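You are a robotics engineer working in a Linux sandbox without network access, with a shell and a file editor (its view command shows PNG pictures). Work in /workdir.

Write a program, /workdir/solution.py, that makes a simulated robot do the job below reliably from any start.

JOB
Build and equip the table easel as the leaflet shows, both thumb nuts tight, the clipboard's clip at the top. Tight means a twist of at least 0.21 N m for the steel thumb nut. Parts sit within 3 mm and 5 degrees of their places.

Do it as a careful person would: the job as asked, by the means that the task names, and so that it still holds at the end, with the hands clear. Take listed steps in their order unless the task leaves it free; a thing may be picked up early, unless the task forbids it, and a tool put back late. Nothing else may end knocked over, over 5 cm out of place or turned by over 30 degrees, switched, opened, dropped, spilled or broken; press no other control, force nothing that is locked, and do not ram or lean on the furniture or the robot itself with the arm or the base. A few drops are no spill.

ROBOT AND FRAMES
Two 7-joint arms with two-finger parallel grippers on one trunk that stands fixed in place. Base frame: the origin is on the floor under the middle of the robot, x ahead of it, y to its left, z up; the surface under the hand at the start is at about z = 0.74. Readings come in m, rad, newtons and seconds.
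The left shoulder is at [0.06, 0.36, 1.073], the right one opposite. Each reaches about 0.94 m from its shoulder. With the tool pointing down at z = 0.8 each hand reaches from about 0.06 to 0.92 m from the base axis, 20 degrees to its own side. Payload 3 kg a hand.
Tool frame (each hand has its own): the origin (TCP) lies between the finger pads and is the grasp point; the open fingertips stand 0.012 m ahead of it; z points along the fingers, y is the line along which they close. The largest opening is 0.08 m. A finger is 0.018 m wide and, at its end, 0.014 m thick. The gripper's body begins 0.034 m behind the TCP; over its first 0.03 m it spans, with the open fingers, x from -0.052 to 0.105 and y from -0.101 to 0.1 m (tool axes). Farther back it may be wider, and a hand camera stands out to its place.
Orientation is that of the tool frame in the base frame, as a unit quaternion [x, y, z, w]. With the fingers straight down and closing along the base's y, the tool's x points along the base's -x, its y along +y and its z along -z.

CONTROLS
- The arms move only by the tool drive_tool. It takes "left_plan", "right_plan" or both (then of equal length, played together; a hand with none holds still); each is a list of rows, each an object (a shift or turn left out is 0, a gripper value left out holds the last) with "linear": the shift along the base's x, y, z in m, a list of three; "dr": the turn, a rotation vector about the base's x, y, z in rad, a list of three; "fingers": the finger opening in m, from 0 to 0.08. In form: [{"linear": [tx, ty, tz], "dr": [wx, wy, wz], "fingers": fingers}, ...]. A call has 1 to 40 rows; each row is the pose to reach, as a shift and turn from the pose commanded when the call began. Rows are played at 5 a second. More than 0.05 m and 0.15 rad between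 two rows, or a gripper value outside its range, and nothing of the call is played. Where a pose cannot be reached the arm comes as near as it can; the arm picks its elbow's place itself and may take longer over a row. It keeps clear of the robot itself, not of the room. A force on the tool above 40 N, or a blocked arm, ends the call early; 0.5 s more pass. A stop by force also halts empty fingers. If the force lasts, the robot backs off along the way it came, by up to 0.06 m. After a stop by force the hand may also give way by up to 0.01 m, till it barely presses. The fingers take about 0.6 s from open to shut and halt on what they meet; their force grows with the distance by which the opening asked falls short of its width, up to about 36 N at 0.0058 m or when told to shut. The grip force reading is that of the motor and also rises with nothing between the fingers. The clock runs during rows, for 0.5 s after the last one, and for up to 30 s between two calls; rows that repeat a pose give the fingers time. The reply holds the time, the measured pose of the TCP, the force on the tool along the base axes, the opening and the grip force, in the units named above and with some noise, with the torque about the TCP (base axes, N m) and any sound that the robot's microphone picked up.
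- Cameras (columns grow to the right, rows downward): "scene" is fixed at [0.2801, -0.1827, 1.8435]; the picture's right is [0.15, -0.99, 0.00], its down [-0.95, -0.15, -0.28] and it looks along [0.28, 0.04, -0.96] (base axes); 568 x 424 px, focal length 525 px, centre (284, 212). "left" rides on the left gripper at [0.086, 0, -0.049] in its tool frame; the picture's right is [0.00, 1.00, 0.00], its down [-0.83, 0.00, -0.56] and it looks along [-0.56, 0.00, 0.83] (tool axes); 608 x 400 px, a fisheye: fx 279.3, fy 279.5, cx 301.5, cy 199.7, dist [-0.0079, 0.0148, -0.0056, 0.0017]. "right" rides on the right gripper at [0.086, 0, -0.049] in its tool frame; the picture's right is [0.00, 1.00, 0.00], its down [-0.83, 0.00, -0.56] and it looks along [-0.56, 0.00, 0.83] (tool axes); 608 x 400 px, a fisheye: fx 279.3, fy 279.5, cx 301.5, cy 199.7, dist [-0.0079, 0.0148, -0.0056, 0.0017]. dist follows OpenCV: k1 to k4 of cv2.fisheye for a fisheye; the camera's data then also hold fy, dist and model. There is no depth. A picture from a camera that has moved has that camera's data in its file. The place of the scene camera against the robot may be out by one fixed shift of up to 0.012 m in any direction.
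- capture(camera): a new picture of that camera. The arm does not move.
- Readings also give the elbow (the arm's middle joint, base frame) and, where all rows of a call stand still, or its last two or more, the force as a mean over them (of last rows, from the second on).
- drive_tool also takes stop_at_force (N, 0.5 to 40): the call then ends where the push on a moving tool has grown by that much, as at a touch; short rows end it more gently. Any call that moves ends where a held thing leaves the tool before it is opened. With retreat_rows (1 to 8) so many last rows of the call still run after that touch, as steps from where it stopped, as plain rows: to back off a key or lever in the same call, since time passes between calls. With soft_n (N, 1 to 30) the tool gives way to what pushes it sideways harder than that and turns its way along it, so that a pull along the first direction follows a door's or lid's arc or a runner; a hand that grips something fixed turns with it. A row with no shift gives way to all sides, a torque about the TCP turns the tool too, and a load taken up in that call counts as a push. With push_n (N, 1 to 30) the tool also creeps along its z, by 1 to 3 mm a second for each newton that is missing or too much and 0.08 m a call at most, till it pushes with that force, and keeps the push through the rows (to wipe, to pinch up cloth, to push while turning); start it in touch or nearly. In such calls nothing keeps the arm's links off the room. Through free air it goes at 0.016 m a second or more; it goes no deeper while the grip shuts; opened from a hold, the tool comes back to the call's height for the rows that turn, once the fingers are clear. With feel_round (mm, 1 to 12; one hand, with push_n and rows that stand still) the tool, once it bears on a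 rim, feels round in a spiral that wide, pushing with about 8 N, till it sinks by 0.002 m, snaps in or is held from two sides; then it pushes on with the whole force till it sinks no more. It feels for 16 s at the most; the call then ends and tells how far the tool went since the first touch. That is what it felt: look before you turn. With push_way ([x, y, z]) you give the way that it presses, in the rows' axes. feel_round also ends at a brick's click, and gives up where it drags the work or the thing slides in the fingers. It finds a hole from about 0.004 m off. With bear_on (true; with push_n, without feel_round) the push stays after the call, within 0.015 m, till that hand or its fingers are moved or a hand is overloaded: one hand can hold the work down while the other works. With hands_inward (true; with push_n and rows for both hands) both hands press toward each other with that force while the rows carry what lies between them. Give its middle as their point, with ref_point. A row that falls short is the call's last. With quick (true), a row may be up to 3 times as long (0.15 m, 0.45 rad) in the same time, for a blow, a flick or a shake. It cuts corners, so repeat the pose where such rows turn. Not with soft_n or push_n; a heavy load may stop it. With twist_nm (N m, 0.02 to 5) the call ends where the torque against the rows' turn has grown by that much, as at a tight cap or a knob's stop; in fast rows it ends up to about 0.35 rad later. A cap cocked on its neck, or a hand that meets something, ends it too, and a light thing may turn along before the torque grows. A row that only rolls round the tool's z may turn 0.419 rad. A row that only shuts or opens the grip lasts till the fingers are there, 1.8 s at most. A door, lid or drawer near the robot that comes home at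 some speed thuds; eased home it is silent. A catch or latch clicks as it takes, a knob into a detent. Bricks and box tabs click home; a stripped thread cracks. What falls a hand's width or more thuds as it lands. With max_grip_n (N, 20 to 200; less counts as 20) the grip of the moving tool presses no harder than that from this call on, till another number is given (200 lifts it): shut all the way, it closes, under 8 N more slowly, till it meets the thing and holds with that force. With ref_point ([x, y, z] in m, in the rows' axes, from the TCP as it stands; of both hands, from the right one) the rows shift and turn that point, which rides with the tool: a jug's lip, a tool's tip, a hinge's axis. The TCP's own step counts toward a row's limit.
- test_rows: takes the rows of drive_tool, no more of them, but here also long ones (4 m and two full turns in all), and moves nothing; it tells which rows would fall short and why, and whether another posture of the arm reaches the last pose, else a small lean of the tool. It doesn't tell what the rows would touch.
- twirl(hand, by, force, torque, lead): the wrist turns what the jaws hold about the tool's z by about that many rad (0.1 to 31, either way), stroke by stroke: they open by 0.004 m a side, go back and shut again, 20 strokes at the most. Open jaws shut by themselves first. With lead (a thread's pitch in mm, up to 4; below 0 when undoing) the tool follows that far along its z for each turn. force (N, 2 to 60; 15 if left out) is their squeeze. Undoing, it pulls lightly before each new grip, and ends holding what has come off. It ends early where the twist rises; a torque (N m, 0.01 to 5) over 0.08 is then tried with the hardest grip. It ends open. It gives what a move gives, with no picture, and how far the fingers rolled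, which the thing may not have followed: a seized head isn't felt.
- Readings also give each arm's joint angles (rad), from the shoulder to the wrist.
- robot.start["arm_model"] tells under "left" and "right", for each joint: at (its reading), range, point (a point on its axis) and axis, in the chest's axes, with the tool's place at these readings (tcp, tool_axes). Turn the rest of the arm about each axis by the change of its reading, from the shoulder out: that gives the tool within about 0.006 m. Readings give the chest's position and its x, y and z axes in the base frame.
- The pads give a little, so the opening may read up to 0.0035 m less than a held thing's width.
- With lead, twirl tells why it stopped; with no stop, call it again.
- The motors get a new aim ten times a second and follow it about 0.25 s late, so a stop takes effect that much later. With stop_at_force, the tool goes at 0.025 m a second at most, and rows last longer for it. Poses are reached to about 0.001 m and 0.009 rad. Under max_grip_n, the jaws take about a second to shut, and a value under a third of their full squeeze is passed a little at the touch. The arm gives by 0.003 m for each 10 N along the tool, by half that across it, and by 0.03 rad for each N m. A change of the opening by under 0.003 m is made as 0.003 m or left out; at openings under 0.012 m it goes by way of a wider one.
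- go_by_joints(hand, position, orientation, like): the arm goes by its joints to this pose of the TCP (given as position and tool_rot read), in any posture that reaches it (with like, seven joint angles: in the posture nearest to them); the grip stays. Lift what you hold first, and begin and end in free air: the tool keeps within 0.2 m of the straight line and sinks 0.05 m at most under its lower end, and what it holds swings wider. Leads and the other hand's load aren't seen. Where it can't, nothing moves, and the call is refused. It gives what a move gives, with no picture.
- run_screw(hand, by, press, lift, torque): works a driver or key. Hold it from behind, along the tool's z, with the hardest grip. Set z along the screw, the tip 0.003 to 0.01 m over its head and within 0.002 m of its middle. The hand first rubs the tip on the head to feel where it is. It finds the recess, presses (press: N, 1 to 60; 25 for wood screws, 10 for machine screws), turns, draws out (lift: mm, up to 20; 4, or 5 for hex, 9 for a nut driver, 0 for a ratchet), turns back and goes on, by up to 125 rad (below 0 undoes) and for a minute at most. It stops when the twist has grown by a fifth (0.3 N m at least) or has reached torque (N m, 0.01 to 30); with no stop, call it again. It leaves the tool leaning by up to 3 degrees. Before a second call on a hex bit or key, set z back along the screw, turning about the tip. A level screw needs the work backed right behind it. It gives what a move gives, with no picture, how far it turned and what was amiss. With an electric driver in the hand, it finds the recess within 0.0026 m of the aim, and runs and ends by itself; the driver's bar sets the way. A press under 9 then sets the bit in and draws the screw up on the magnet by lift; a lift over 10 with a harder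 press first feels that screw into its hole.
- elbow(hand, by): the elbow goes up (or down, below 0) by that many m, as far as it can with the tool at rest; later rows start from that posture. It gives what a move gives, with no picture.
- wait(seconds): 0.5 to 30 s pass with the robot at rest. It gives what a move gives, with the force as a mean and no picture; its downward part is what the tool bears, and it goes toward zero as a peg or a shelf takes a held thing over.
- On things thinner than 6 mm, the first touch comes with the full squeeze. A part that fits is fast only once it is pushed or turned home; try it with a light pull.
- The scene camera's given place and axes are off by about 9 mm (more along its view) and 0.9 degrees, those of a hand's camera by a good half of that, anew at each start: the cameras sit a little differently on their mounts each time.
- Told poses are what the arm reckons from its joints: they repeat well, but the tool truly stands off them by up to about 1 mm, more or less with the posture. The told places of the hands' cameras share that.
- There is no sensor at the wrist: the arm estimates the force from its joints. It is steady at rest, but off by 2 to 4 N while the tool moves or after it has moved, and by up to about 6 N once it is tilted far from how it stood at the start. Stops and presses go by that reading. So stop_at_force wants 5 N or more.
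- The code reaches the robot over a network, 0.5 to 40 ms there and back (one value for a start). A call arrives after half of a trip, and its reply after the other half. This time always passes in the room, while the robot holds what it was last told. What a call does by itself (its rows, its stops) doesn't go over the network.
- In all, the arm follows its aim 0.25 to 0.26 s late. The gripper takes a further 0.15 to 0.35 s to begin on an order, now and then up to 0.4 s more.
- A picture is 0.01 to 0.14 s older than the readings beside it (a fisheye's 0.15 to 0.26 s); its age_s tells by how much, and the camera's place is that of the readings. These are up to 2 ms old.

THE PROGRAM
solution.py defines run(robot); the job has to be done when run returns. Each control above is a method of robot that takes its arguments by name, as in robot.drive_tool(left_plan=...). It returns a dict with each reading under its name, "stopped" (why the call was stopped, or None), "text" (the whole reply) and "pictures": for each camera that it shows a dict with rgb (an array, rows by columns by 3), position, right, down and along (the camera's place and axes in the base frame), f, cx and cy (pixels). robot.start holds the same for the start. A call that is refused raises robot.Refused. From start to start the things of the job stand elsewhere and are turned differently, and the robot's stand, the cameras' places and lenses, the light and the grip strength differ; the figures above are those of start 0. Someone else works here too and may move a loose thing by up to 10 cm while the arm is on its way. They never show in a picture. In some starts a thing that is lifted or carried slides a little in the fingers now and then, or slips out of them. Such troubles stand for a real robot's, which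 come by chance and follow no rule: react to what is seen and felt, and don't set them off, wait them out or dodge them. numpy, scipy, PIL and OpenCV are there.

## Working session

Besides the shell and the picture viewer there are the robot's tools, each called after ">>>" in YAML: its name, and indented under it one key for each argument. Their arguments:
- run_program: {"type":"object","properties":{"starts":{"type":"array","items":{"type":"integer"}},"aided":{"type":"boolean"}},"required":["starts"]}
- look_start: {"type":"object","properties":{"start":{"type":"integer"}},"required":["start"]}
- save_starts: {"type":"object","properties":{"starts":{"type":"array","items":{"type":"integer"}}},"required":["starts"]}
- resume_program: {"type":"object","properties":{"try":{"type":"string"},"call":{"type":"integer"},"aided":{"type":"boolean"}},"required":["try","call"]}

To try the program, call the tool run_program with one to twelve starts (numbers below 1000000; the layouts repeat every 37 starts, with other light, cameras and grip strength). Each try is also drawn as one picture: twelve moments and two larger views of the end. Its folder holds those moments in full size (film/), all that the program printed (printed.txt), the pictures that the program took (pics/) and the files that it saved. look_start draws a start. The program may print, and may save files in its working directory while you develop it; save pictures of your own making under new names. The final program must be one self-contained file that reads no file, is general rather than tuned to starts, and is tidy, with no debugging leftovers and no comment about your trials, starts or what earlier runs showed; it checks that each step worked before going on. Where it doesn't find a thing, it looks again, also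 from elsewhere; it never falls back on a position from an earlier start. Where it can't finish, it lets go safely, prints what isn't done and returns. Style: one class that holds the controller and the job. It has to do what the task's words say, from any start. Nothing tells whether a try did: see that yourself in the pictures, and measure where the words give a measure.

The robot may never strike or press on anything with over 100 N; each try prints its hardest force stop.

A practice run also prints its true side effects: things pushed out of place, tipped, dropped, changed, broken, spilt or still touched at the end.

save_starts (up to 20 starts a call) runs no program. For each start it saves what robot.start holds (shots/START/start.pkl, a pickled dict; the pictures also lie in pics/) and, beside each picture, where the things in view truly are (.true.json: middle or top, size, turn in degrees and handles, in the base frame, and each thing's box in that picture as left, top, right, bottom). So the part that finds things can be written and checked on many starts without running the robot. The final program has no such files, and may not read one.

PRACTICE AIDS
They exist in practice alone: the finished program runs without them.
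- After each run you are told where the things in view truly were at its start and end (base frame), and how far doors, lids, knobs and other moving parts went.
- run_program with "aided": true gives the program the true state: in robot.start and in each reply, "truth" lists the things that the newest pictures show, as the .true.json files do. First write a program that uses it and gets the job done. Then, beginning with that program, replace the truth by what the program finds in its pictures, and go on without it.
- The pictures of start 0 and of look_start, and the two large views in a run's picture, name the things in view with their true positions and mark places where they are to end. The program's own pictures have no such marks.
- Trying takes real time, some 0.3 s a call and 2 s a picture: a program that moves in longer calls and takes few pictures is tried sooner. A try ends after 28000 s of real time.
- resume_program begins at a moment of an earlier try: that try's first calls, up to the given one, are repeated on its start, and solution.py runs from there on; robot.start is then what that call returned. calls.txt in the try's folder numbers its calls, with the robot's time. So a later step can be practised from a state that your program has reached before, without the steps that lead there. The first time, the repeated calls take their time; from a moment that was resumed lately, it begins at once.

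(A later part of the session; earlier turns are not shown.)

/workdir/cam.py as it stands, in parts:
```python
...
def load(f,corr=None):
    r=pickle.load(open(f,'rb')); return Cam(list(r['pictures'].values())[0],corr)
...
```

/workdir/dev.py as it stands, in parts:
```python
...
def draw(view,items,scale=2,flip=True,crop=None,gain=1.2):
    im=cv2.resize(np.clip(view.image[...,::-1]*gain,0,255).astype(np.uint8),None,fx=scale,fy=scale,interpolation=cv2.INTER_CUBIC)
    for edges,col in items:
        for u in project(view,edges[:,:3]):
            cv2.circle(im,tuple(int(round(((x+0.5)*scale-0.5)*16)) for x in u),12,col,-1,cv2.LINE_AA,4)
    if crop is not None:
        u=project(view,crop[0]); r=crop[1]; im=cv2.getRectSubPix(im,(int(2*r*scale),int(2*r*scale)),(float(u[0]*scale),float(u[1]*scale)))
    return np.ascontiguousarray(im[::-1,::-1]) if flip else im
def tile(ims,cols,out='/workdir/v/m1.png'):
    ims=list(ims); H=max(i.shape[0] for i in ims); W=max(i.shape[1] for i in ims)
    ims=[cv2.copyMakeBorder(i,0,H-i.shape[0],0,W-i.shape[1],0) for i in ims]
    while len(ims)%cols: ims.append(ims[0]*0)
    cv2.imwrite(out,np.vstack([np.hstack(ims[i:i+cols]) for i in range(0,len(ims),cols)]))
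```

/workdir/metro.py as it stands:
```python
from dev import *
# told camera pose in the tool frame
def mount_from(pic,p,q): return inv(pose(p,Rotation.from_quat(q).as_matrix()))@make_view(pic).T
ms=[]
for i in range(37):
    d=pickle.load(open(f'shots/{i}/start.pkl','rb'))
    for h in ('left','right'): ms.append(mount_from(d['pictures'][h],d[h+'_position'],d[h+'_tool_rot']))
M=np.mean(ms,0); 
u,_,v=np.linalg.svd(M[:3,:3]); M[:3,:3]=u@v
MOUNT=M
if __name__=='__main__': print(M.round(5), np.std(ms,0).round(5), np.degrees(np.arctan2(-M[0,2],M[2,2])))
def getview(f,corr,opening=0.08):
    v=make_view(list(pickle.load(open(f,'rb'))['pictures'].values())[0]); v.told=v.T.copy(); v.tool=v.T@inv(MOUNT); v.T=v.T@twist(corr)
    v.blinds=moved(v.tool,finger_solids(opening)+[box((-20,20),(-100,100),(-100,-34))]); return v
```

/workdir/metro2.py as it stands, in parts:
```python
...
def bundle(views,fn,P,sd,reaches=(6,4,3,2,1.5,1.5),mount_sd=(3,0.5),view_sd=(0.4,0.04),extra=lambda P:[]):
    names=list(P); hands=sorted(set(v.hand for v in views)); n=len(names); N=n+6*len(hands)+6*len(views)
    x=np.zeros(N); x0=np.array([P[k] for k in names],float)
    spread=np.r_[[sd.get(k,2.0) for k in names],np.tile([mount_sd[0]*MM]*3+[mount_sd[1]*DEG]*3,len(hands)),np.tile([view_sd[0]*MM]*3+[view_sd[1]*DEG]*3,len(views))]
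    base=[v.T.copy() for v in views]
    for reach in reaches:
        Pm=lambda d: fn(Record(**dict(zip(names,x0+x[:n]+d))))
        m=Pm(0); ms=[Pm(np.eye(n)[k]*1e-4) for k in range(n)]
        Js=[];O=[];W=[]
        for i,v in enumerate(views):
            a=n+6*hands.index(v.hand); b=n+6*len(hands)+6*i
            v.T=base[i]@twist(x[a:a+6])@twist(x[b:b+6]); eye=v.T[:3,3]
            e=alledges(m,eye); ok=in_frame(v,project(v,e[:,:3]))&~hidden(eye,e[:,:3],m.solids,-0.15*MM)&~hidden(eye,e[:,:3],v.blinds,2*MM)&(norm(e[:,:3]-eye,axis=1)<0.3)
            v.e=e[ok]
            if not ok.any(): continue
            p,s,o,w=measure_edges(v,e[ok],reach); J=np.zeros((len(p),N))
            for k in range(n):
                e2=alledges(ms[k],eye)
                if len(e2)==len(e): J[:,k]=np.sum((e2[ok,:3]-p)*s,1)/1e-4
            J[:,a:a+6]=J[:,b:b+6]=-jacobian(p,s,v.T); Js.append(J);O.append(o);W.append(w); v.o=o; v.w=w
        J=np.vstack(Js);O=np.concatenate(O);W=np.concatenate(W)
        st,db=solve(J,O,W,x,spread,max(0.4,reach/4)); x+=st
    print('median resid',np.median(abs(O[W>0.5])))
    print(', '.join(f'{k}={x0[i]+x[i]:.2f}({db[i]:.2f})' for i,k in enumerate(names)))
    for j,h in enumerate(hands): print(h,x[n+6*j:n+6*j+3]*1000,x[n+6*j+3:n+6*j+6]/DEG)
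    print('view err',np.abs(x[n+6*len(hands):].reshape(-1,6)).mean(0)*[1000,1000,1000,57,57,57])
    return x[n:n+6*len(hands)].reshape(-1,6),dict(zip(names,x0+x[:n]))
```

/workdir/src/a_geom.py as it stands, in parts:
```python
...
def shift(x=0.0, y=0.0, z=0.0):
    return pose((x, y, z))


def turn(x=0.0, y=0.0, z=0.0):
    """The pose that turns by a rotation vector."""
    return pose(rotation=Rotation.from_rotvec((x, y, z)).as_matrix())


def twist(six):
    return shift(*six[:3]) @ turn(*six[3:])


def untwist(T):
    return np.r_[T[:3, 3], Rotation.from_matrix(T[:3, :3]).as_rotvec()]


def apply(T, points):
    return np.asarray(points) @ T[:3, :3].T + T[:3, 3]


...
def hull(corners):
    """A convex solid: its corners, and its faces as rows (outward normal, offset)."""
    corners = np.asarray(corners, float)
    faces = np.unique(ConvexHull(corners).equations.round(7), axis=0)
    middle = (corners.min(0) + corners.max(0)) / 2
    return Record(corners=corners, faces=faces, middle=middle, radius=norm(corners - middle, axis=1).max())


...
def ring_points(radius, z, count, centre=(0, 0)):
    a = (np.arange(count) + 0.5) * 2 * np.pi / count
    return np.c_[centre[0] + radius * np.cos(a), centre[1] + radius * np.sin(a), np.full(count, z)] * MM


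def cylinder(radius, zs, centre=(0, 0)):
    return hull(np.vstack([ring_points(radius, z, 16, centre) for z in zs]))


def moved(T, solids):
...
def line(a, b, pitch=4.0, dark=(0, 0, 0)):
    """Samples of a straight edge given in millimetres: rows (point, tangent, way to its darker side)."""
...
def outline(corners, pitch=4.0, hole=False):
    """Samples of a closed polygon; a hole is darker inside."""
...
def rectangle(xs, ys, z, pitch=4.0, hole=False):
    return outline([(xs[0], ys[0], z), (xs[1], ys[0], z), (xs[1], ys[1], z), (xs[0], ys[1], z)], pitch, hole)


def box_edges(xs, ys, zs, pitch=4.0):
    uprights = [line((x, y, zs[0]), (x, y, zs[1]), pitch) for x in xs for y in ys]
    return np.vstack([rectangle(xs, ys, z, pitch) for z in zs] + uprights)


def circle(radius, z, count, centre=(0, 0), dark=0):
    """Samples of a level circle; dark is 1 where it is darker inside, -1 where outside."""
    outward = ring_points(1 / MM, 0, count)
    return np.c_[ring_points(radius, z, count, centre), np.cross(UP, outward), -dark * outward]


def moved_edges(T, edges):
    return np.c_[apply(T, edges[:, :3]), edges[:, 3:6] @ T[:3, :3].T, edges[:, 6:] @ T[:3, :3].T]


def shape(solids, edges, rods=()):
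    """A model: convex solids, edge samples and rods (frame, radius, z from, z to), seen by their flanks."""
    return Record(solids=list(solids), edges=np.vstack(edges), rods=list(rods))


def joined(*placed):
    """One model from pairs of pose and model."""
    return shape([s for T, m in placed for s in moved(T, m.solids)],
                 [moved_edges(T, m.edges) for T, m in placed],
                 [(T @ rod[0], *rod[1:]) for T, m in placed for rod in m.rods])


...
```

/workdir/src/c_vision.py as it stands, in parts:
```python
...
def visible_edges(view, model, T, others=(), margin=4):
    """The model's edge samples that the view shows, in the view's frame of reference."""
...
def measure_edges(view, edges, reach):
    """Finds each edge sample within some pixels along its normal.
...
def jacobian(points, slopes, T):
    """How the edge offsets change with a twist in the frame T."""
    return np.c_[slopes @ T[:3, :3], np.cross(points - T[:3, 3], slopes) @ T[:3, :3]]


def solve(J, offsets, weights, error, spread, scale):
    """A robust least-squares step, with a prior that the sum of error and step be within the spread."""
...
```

View /workdir/v/m1.png

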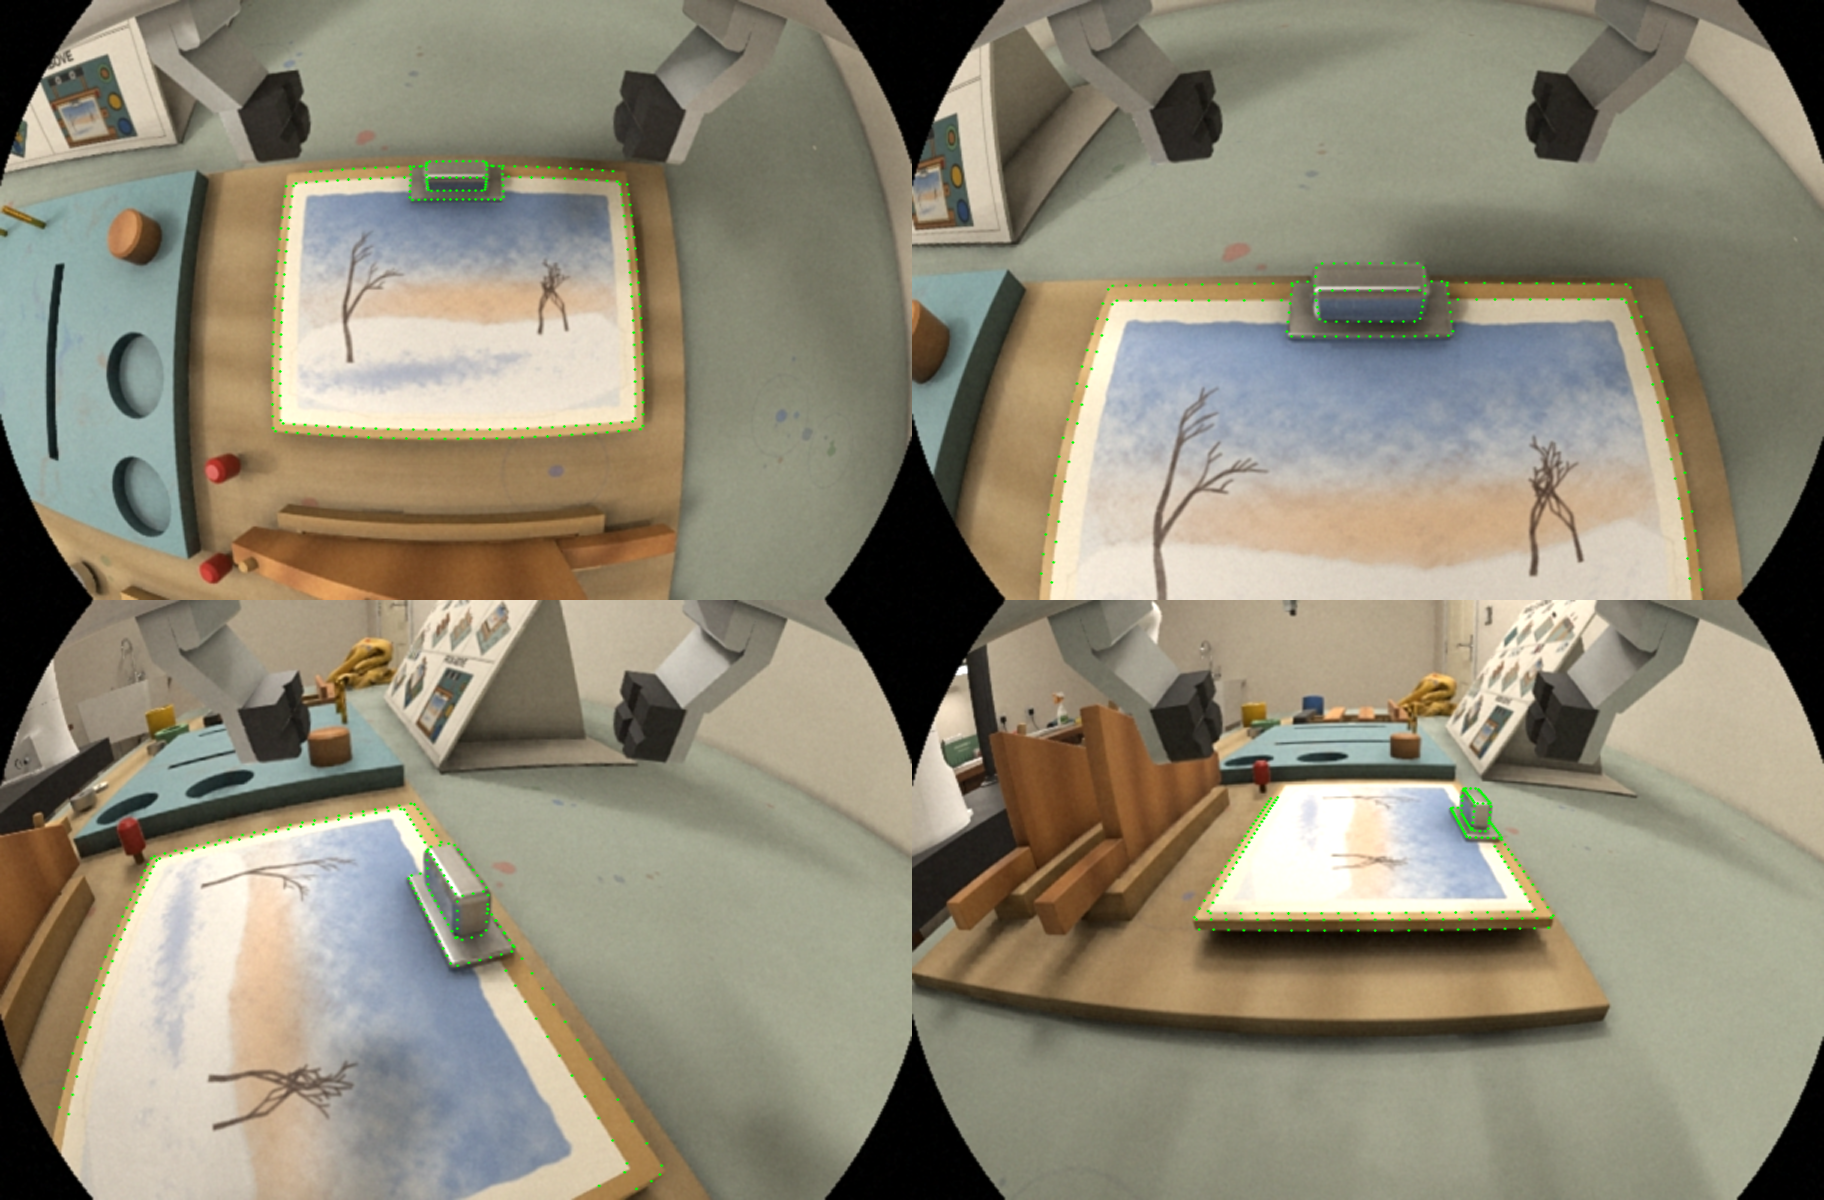

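View /workdir/v/m2.png

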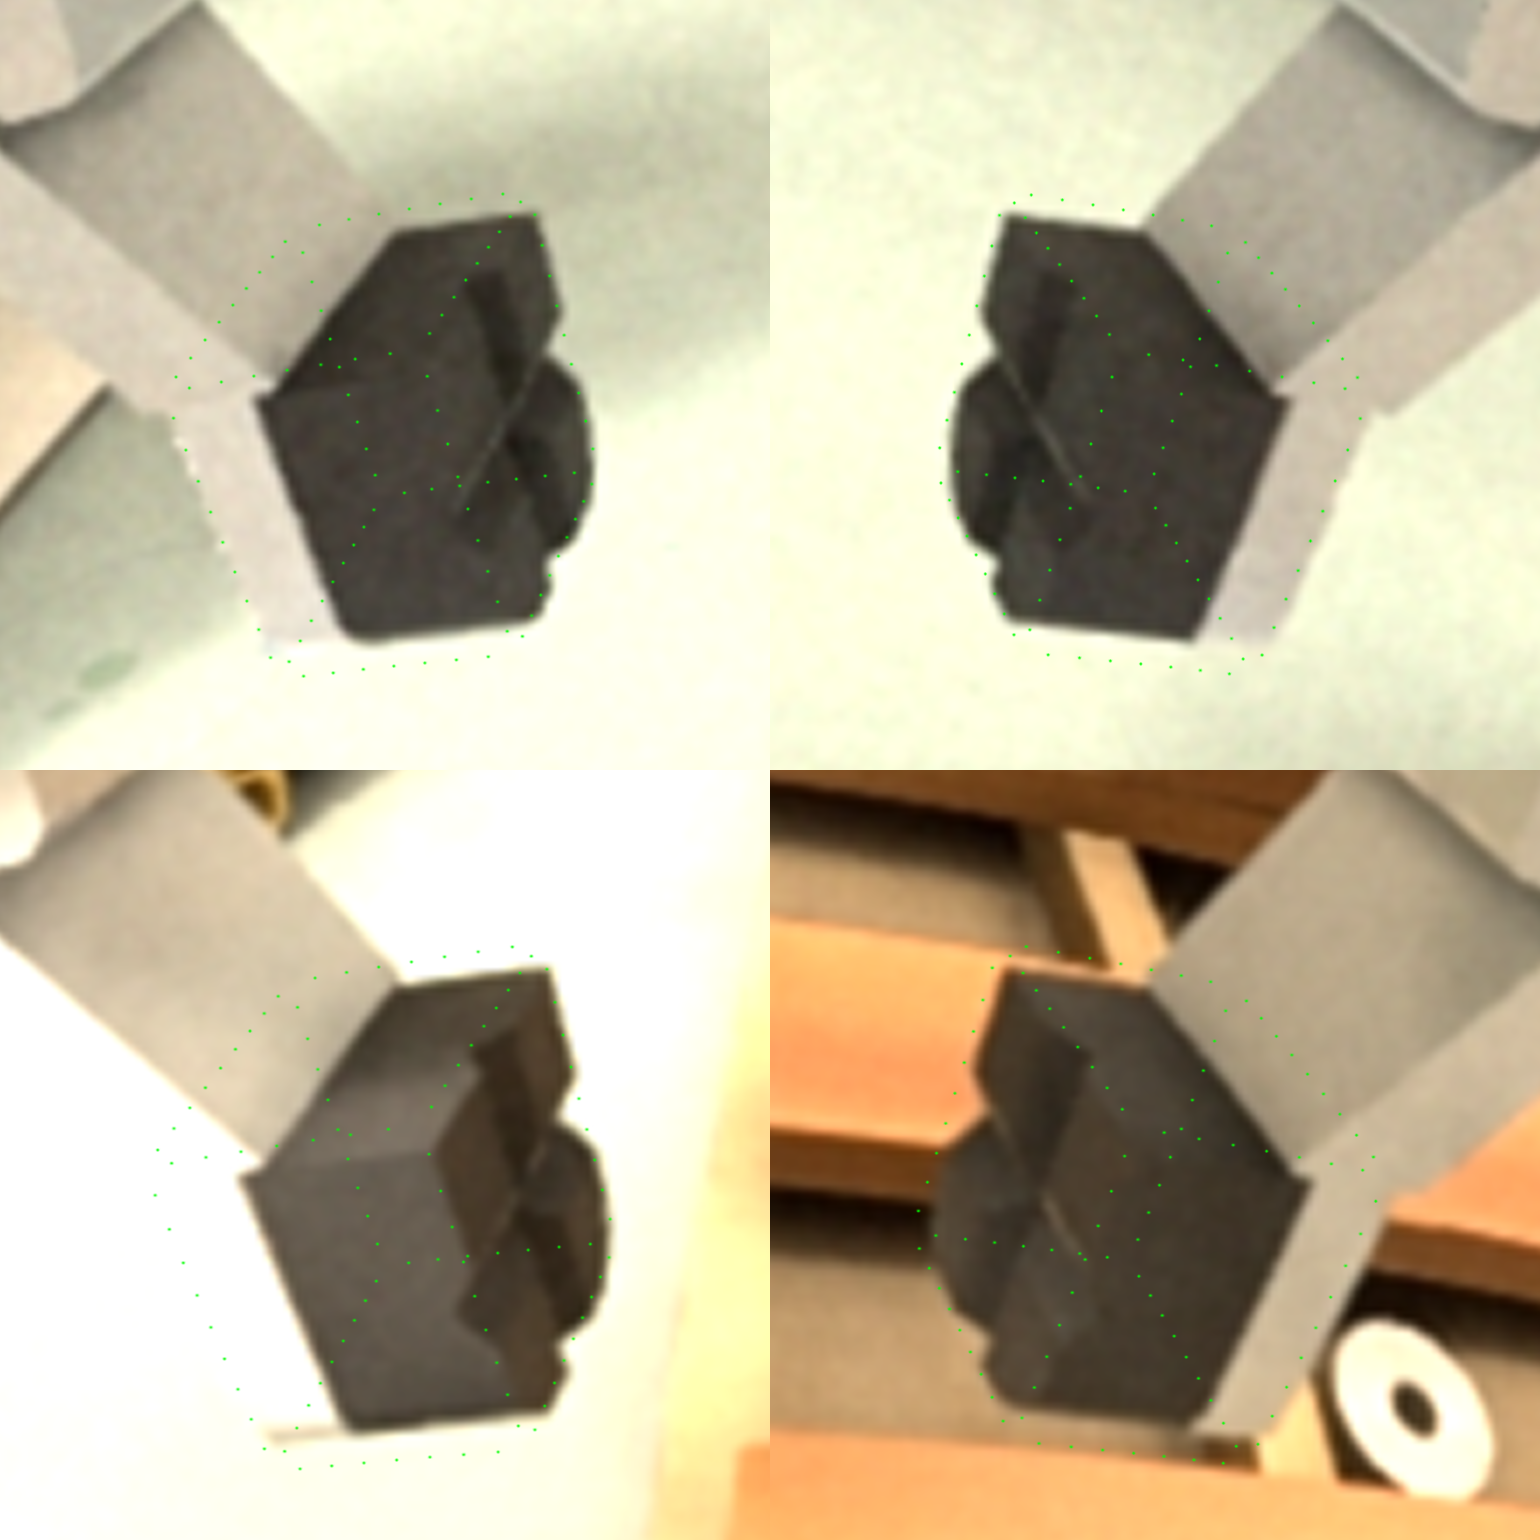

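```bash
cd /workdir; cat > src/b_parts.py <<'E'
# ---------------------------------------------------------------- the kit
# The plate's frame lies on its top in the middle of the easel, x to the rear.  The parts' own
# frames lie in the middle of their undersides.  Figures in this section are millimetres.

SLOPE = 20 * DEG
MAT, TABLE = -16.0, -25.0
STUD_X, STUD_Y, STUD_TOP = 103.0, 35.0, 45.5
DOWELS = (-84.1, -23.9, 38.1)


def place(x=0.0, y=0.0, z=0.0, yaw=0.0):
    return shift(x * MM, y * MM, z * MM) @ turn(z=yaw * DEG)


def on_slope(x):
    """The frame on a cheek's sloping edge."""
    return place(x, 0, 25.5 + (x + 98) * np.tan(SLOPE)) @ turn(y=-SLOPE)


def plate_shape():
    edges = [box_edges((-112, 124.6), (-198, 122), (MAT, 0), 6), circle(15.3, 20, 24, (80, -164))]
    edges += [rectangle((-70.6, 70.6), (y - 6.6, y + 6.6), 0, hole=True) for y in (-70, 70)]
    edges += [circle(26, 0, 36, (x, -164), dark=1) for x in (-78, -2)]
    solids = [box((-112, 124.6), (-198, 122), (MAT, 0)), cylinder(15.3, (0, 20), (80, -164))]
    solids += [cylinder(3, (0, STUD_TOP), (STUD_X, y)) for y in (-STUD_Y, STUD_Y)]
    rods = [(place(STUD_X, y), 2.9, 0, STUD_TOP - 3) for y in (-STUD_Y, STUD_Y)]
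    return shape(solids, edges, rods + [(place(80, -164), 15.3, 0, 18)])


def cheek_shape():
    ridge = [(x, on_slope(x)[2, 3] / MM) for x in (-99, 58.5)]
    profile = [(-70, 0), (-99, 0), *ridge, (58.5, 15), (120.5, 15), (120.5, 0), (70, 0)]
    edges = [line((a[0], y, a[1]), (b[0], y, b[1])) for a, b in zip(profile, profile[1:]) for y in (-6, 6)]
    edges += [line((x, -6, z), (x, 6, z), 3) for x, z in profile[1:-1]]
    solids = [hull([(x * MM, y * MM, z * MM) for x, z in [(-99, 0), *ridge, (58.5, 0)] for y in (-6, 6)]),
              box((58.5, 120.5), (-6, 6), (0, 15)), box((-70, 70), (-6, 6), (-11, 0))]
    for x in DOWELS:
        solids += moved(on_slope(x), [cylinder(3, (0, 7.5))])
    return shape(solids, edges, [(on_slope(x), 3, -0.5, 6.5) for x in DOWELS])


def strip_shape(width, length, height, holes):
    limits = (-width / 2, width / 2), (-length / 2, length / 2), (0, height)
    bores = [circle(radius, height, 12, (0, side * y), dark=1) for y, radius in holes for side in (-1, 1)]
    return shape([box(*limits)], [box_edges(*limits, 6)] + bores)


def ledge_shape():
    profile = [(-7.5, 10), (16, 10), (16, 0), (-16, 0), (-16, 28), (-7.5, 28)]
    edges = [line((x, -120, z), (x, 120, z), 6) for x, z in profile]
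    edges += [outline([(x, y, z) for x, z in profile]) for y in (-120, 120)]
    edges += [circle(3.6, 10, 12, (0, y), dark=1) for y in (-70, 70)]
    return shape([box((-16, 16), (-120, 120), (0, 10)), box((-16, -7.5), (-120, 120), (10, 28))], edges)


def clipboard_shape():
    board = (-70, 70), (-95, 95), (0, 4.8)
    clip = (48.9, 68.2), (-24, 24), (4.8, 7.8)
    handle = (53.5, 63), (-14.5, 14.5), (7.8, 23.6)
    paper = rectangle((-65.4, 63.5), (-90.5, 90.5), 4.8, 6, hole=True) * np.repeat([1, 1, -1], 3)
    return shape([box(*board), box(*clip), box(*handle)],
                 [box_edges(*board, 6), paper, rectangle(*clip[:2], 7.8, 3), box_edges(*handle, 3)])


def ring_shape(radius, bore, height, dark=0):
    return shape([cylinder(radius, (0, height))],
                 [circle(radius, height, 28), circle(radius, 0, 28), circle(bore, height, 16, dark=dark)],
                 [(np.eye(4), radius, 0, height)])


def nut_shape():
    return shape([cylinder(13.8, (5.3, 16)), cylinder(8, (0, 5.3))],
                 [circle(13.7, 16, 28), circle(13.7, 5.3, 28), circle(3.1, 16, 12, dark=1), circle(8, 0, 16)],
                 [(np.eye(4), 13.7, 5.3, 16)])


def peg_shape():
    head = hull(np.vstack([ring_points(6.8, 9, 16), ring_points(6.8, 24.5, 16), ring_points(4, 28, 16)]))
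    return shape([head, cylinder(3, (0, 9))], [circle(4, 28, 12), circle(6.8, 9, 16)],
                 [(np.eye(4), 6.8, 9, 24.5), (np.eye(4), 3, 0, 9)])


def cup_shape():
    body = hull(np.vstack([ring_points(22, 0, 16), ring_points(25, 4, 16), ring_points(25, 46, 16)]))
    return shape([body], [circle(25, 46, 40), circle(22, 46, 40)], [(np.eye(4), 25, 5, 46)])


def stand_shape():
    """The mat with its rails, holders and peg block, in the frame that the plate has at first."""
    boxes = [((-210, 119), (-467, 412), (TABLE, MAT)), ((-190, -160), (-212, -122), (MAT, -2))]
    boxes += [((-100, 125), (y - 5, y + 5), (MAT, -6)) for y in (232, 322)]
    boxes += [((x + y - 4, x + y + 4), (-426, -266), (MAT, -2)) for x in (-155, -85) for y in (-10.6, 10.6)]
    bores = [circle(3.7, -2, 12, (-175, y), dark=1) for y in (-142, -192)]
    return shape([box(*b) for b in boxes], [box_edges(*b, 8) for b in boxes] + bores)


PLATE, STAND = plate_shape(), stand_shape()
SHAPES = {"cheek": cheek_shape(), "bar": strip_shape(24, 170, 12, [(35, 3.8)]), "washer": ring_shape(11, 3.35, 5, 1),
          "nut": nut_shape(), "slat": strip_shape(28, 240, 10, [(70, 3.6), (107, 3.4)]), "ledge": ledge_shape(),
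          "peg": peg_shape(), "clipboard": clipboard_shape(), "tape": ring_shape(27, 16, 19),
          "yellow cup": cup_shape(), "blue cup": cup_shape()}
RACKED = [("cheek", place(-85, -346, 0, -90)), ("cheek", place(-155, -346, 0, -90)), ("bar", place(-80, 277, -6)),
          ("slat", place(-20, 277, -6)), ("slat", place(41, 277, -6)), ("ledge", place(105, 277, -6)),
          ("clipboard", place(45, -357, -6))]

FISHEYE_RADIUS = 305
PIXEL_NOISE = 0.5
def finger_solids(opening):
    tip = [(x, y, z) for x in (-9, 9) for y in (0, 14) for z in (-6.5, 12.3)]
    shank = [(x, y, -5) for x in (-9, 9) for y in (6, 14)] + [(x, y, z) for x in (-10.5, 10.5) for y in (12, 26.5) for z in (-24, -35)]
    return [hull((np.array(c) * MM + (0, opening / 2, 0)) * (1, side, 1)) for c in (tip, shank) for side in (1, -1)]
E
cat > t2.py <<'E'
from metro2 import *
C=pickle.load(open('corr1.pkl','rb'))
kit=joined((np.eye(4),PLATE),(np.eye(4),STAND),*[(T,SHAPES[k]) for k,T in RACKED])
K=shift(.625,-.127,.765)
ims=[]
for run,n,h in ((8,3,'right'),(8,8,'right'),(8,4,'right'),(8,11,'right'),(4,27,'left'),(4,30,'left')):
    v=getview(f'runs/{run:03d}_start0/{h}{n:02d}.pkl',C[h])
    r=fit([v],PLATE,K,(3,3,1,.2,.2,.5),others=moved(K,kit.solids[4:]))
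    print(r.T[:3,3]*1000,r.support)
    ims.append(draw(v,[(visible_edges(v,kit,r.T),(0,255,0))],1.5))
tile(ims,2)
E
python t2.py
```

```text
[ 624.69 -126.62  762.09] 0.9148877
[ 627.97 -125.78  764.07] 0.88106644
[ 624.8  -126.69  762.85] 0.9653727
[ 624.74 -125.91  764.69] 0.9477612
[ 624.67 -125.68  763.97] 0.9318637
[ 625.19 -127.08  764.72] 0.9826087
```

View /workdir/v/m1.png

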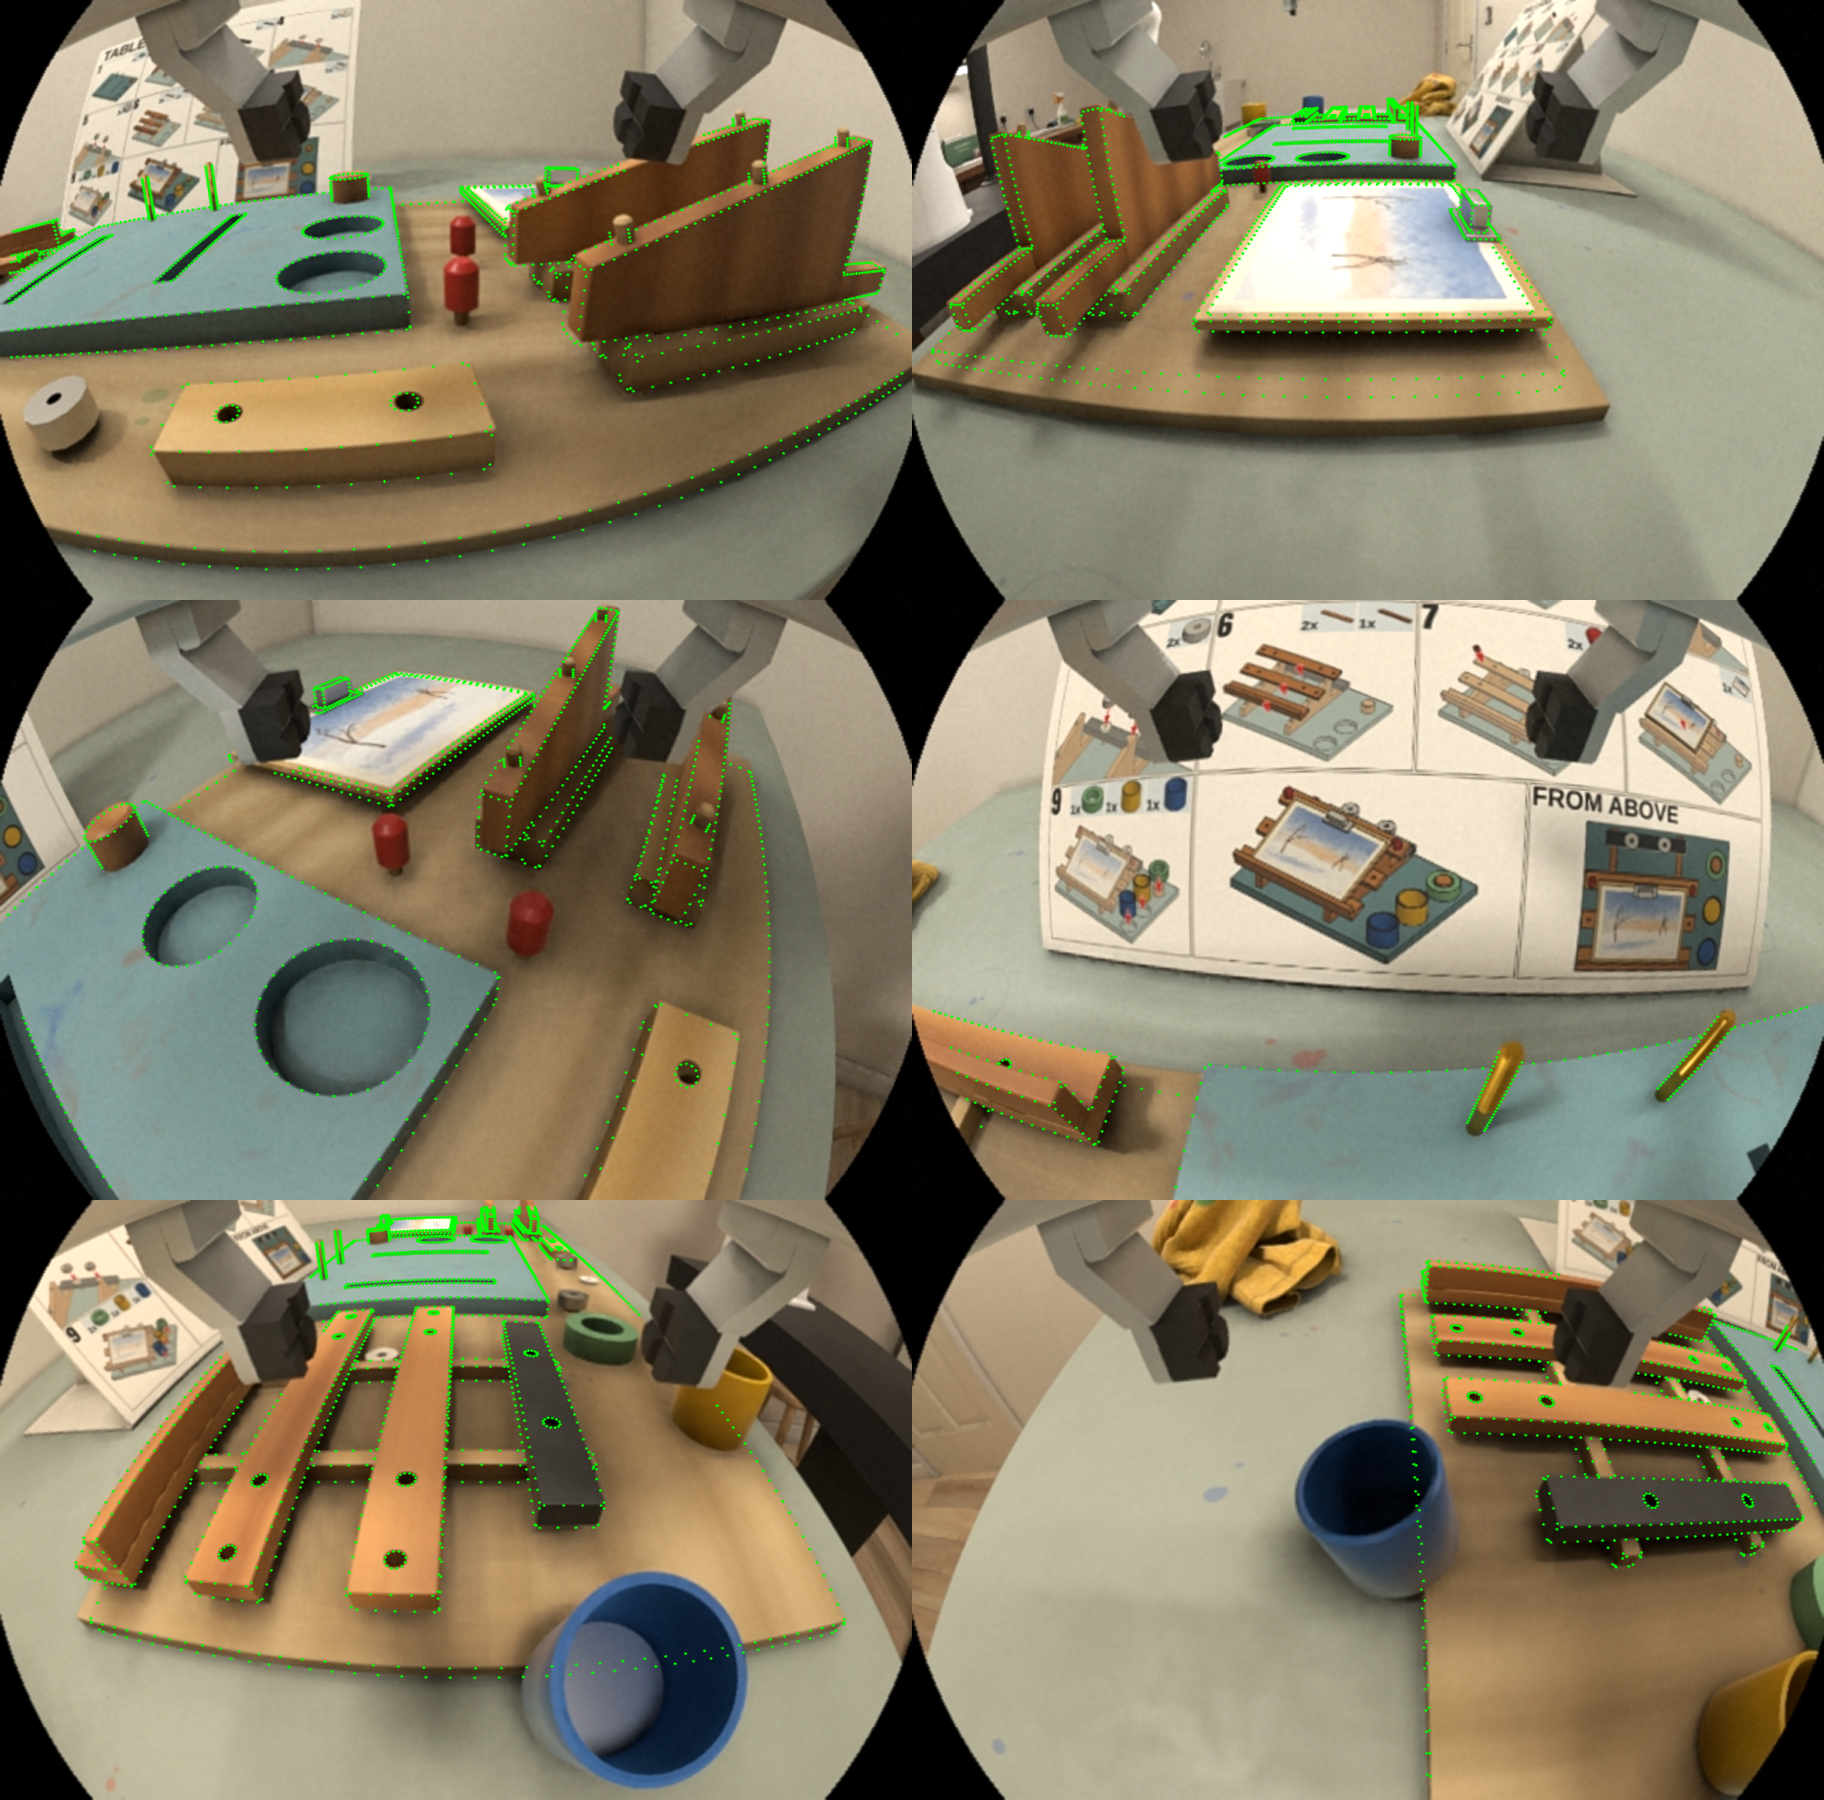

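```bash
cd /workdir; cat > m_fing.py <<'E'
from metro2 import *
import sys
C=pickle.load(open('corr1.pkl','rb'))
def V(run,n,h):
    v=getview(f'runs/{run:03d}_start0/{h}{n:02d}.pkl',C[h]); v.hand=h; v.base=v.T.copy(); return v
def fing(p):
    E=[]
    for s in (1,-1):
        P=lambda x,y,z:(x,s*(40+y),z)
        E+=[line(P(8.7,p.ya,-4),P(8.7,p.yb,10),1.1,(0,-s,0)),line(P(8.7,2.5,p.zt),P(8.7,9,p.zt2),1.1,(0,0,-1)),
            line(P(7,p.yc,-5.5),P(-7,p.yd,-5.5),1.6,(0,-s,0)),line(P(-8.7,0.5,p.zf),P(-8.7,8,p.zf2),1.1,(0,0,1)),line(P(-8.7,p.ye,-5),P(-8.7,p.ye,0.5),1.1,(0,s,0))]
    return np.vstack(E)
def run(views,P,model,K):
    names=list(P); n=len(names); hands=sorted(set(v.hand for v in views)); N=n+6+6*len(hands)+6*len(views); x=np.zeros(N); x0=np.array([P[k] for k in names])
    S=lambda a,b:[a*MM]*3+[b*DEG]*3
    spread=np.r_[[1.5]*n,S(3,.3),np.tile(S(3,.5),len(hands)),np.tile(S(.6,.06),len(views))]
    for reach in (5,4,3,2,1.5,1.5):
        Js=[];O=[];W=[]; T=K@twist(x[n:n+6]); F=lambda d:fing(Record(**dict(zip(names,x0+x[:n]+d))))
        f=F(0); fs=[F(np.eye(n)[k]*1e-4) for k in range(n)]
        for i,v in enumerate(views):
            a=n+6+6*hands.index(v.hand); b=n+6+6*len(hands)+6*i
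            v.T=v.base@twist(x[a:a+6]); v.f_e=moved_edges(v.tool,f); v.Tm=v.T
            p,s,o,w=measure_edges(v,v.f_e,reach); J=np.zeros((len(p),N)); J[:,a:a+6]=-jacobian(p,s,v.T)
            for k in range(n): J[:,k]=np.sum((apply(v.tool,fs[k][:,:3])-p)*s,1)/1e-4
            Js.append(J);O.append(o);W.append(w); v.fo=o
            v.T=v.T@twist(x[b:b+6]); e=visible_edges(v,model,T); e=e[norm(e[:,:3]-v.T[:3,3],axis=1)<0.35]
            if len(e)<30: continue
            p,s,o,w=measure_edges(v,e,reach); J=np.zeros((len(p),N)); J[:,a:a+6]=J[:,b:b+6]=-jacobian(p,s,v.T); J[:,n:n+6]=jacobian(p,s,T)
            Js.append(J);O.append(o);W.append(w)
        st,db=solve(np.vstack(Js),np.concatenate(O),np.concatenate(W),x,spread,max(.4,reach/4)); x+=st
    print(', '.join(f'{k}={x0[i]+x[i]:.2f}({db[i]:.2f})' for i,k in enumerate(names)))
    print('K',T[:3,3]*1000,x[n+3:n+6]/DEG)
    for j,h in enumerate(hands):
        m=x[n+6+6*j:n+12+6*j]; print(h,m[:3]*1000,m[3:]/DEG, 'total',untwist(twist(C[h])@twist(m))/([MM]*3+[DEG]*3))
    print((x[n+6+6*len(hands):].reshape(-1,6)/([MM]*3+[DEG]*3)).std(0))
    print(np.median([v.fo for v in views],0))
P=dict(ya=10.3,yb=10.3,zt=11.5,zt2=11.5,yc=10,yd=9,zf=-5.5,zf2=-5.5,ye=0)
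K=shift(.625,-.127,.765)
R=[V(4,n,'right') for n in range(0,14)]+[V(7,n,'right') for n in range(0,16)]+[V(8,n,'right') for n in (0,1,2,3,4,9,10,11)]
L=[V(4,n,'left') for n in range(22,33)]+[V(7,n,'left') for n in range(16,22)]
for vs in (R,L,R+L): run(vs,P,PLATE,K)
ims=[]
for v in (R[3],L[1]):
    v.T=v.Tm
    for s in (1,-1): ims.append(draw(v,[(v.f_e,(0,255,0))],6,crop=(apply(v.tool,[0,s*0.047,0]),45),gain=2.0))
tile(ims,4)
E
python m_fing.py
```

```text
ya=9.40(0.10), yb=9.23(0.10), zt=9.69(0.27), zt2=9.73(0.27), yc=8.52(0.30), yd=8.55(0.30), zf=-5.49(0.26), zf2=-5.67(0.26), ye=-0.11(0.07)
K [ 625.56 -126.03  764.36] [ 0.08 -0.06  0.03]
right [ 0.18  0.47 -0.24] [-0.12  0.06  0.03] total [ 1.29 -1.5   2.16  0.04 -0.18  0.22]
[0.5  0.66 0.48 0.06 0.04 0.05]
[ 0.03  0.01  0.06  0.06  0.03  0.02  0.   -0.   -0.03 -0.1  -0.09  0.03  0.24  0.27  0.1   0.03  0.    0.28  0.31  0.14  0.11  0.04  0.09  0.11  0.04 -0.01 -0.06 -0.12 -0.09 -0.06 -0.1  -0.11 -0.01
  0.03 -0.03  0.06  0.04 -0.03 -0.02  0.04 -0.07 -0.02  0.12  0.13  0.06  0.03  0.06 -0.01 -0.05  0.06  0.1  -0.05 -0.11  0.07  0.02 -0.01 -0.    0.02  0.16  0.16  0.09  0.05  0.03  0.05  0.05  0.01
 -0.06 -0.1  -0.09 -0.09 -0.2  -0.09 -0.02 -0.02 -0.11  0.1   0.05  0.08  0.01 -0.02]
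ya=9.91(0.31), yb=9.77(0.30), zt=10.01(0.23), zt2=10.20(0.23), yc=8.50(0.35), yd=8.58(0.36), zf=-5.18(0.20), zf2=-5.34(0.20), ye=0.25(0.20)
K [ 626.04 -127.05  764.4 ] [ 0.05 -0.12  0.05]
left [ 0.24  0.15 -0.48] [0.01 0.11 0.  ] total [ 4.04  4.66  7.83 -0.24  0.64 -0.25]
[0.26 0.2  0.24 0.02 0.01 0.01]
[-0.06  0.07  0.09  0.03 -0.08 -0.02  0.    0.    0.    0.09  0.07 -0.02 -0.01 -0.09 -0.06  0.07  0.06  0.05  0.07 -0.09 -0.07 -0.06  0.04  0.   -0.01  0.    0.08  0.06 -0.1  -0.03 -0.02 -0.02  0.01
  0.1   0.04  0.01  0.02 -0.05 -0.11 -0.   -0.06 -0.    0.01  0.01 -0.01  0.02 -0.    0.02 -0.01  0.02 -0.    0.06  0.01 -0.06 -0.07 -0.02 -0.01  0.01  0.04 -0.04 -0.02  0.04 -0.09 -0.04 -0.    0.02
  0.14  0.13 -0.08 -0.07 -0.06 -0.02  0.06  0.09 -0.   -0.03  0.02 -0.02 -0.07 -0.11]
ya=9.39(0.09), yb=9.23(0.09), zt=9.92(0.17), zt2=9.95(0.16), yc=8.16(0.19), yd=8.19(0.19), zf=-5.20(0.15), zf2=-5.39(0.15), ye=-0.11(0.06)
K [ 625.77 -126.24  764.12] [ 0.07 -0.06  0.02]
left [0.27 0.63 0.14] [0.06 0.09 0.03] total [ 4.08  5.15  8.46 -0.19  0.61 -0.22]
right [0.2  0.34 0.01] [-0.12  0.05  0.03] total [ 1.31 -1.63  2.41  0.04 -0.19  0.23]
[0.53 0.59 0.4  0.05 0.04 0.04]
[ 0.03  0.01  0.04  0.01  0.03  0.03  0.    0.   -0.01 -0.03 -0.03 -0.08 -0.01  0.29  0.15  0.06  0.02  0.15  0.3   0.08  0.05  0.05  0.09  0.05  0.01 -0.03 -0.03 -0.05 -0.08 -0.08 -0.09 -0.1  -0.01
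  0.03 -0.03  0.01  0.06  0.01 -0.01  0.03 -0.08 -0.02  0.05  0.05  0.04  0.02  0.02  0.02 -0.    0.03  0.07  0.02 -0.11  0.04 -0.04 -0.07 -0.03 -0.02  0.02  0.1   0.02  0.03 -0.01  0.02  0.03 -0.01
 -0.03 -0.09 -0.08 -0.08 -0.13 -0.05 -0.    0.02 -0.04  0.06  0.05  0.04  0.03 -0.04]
```

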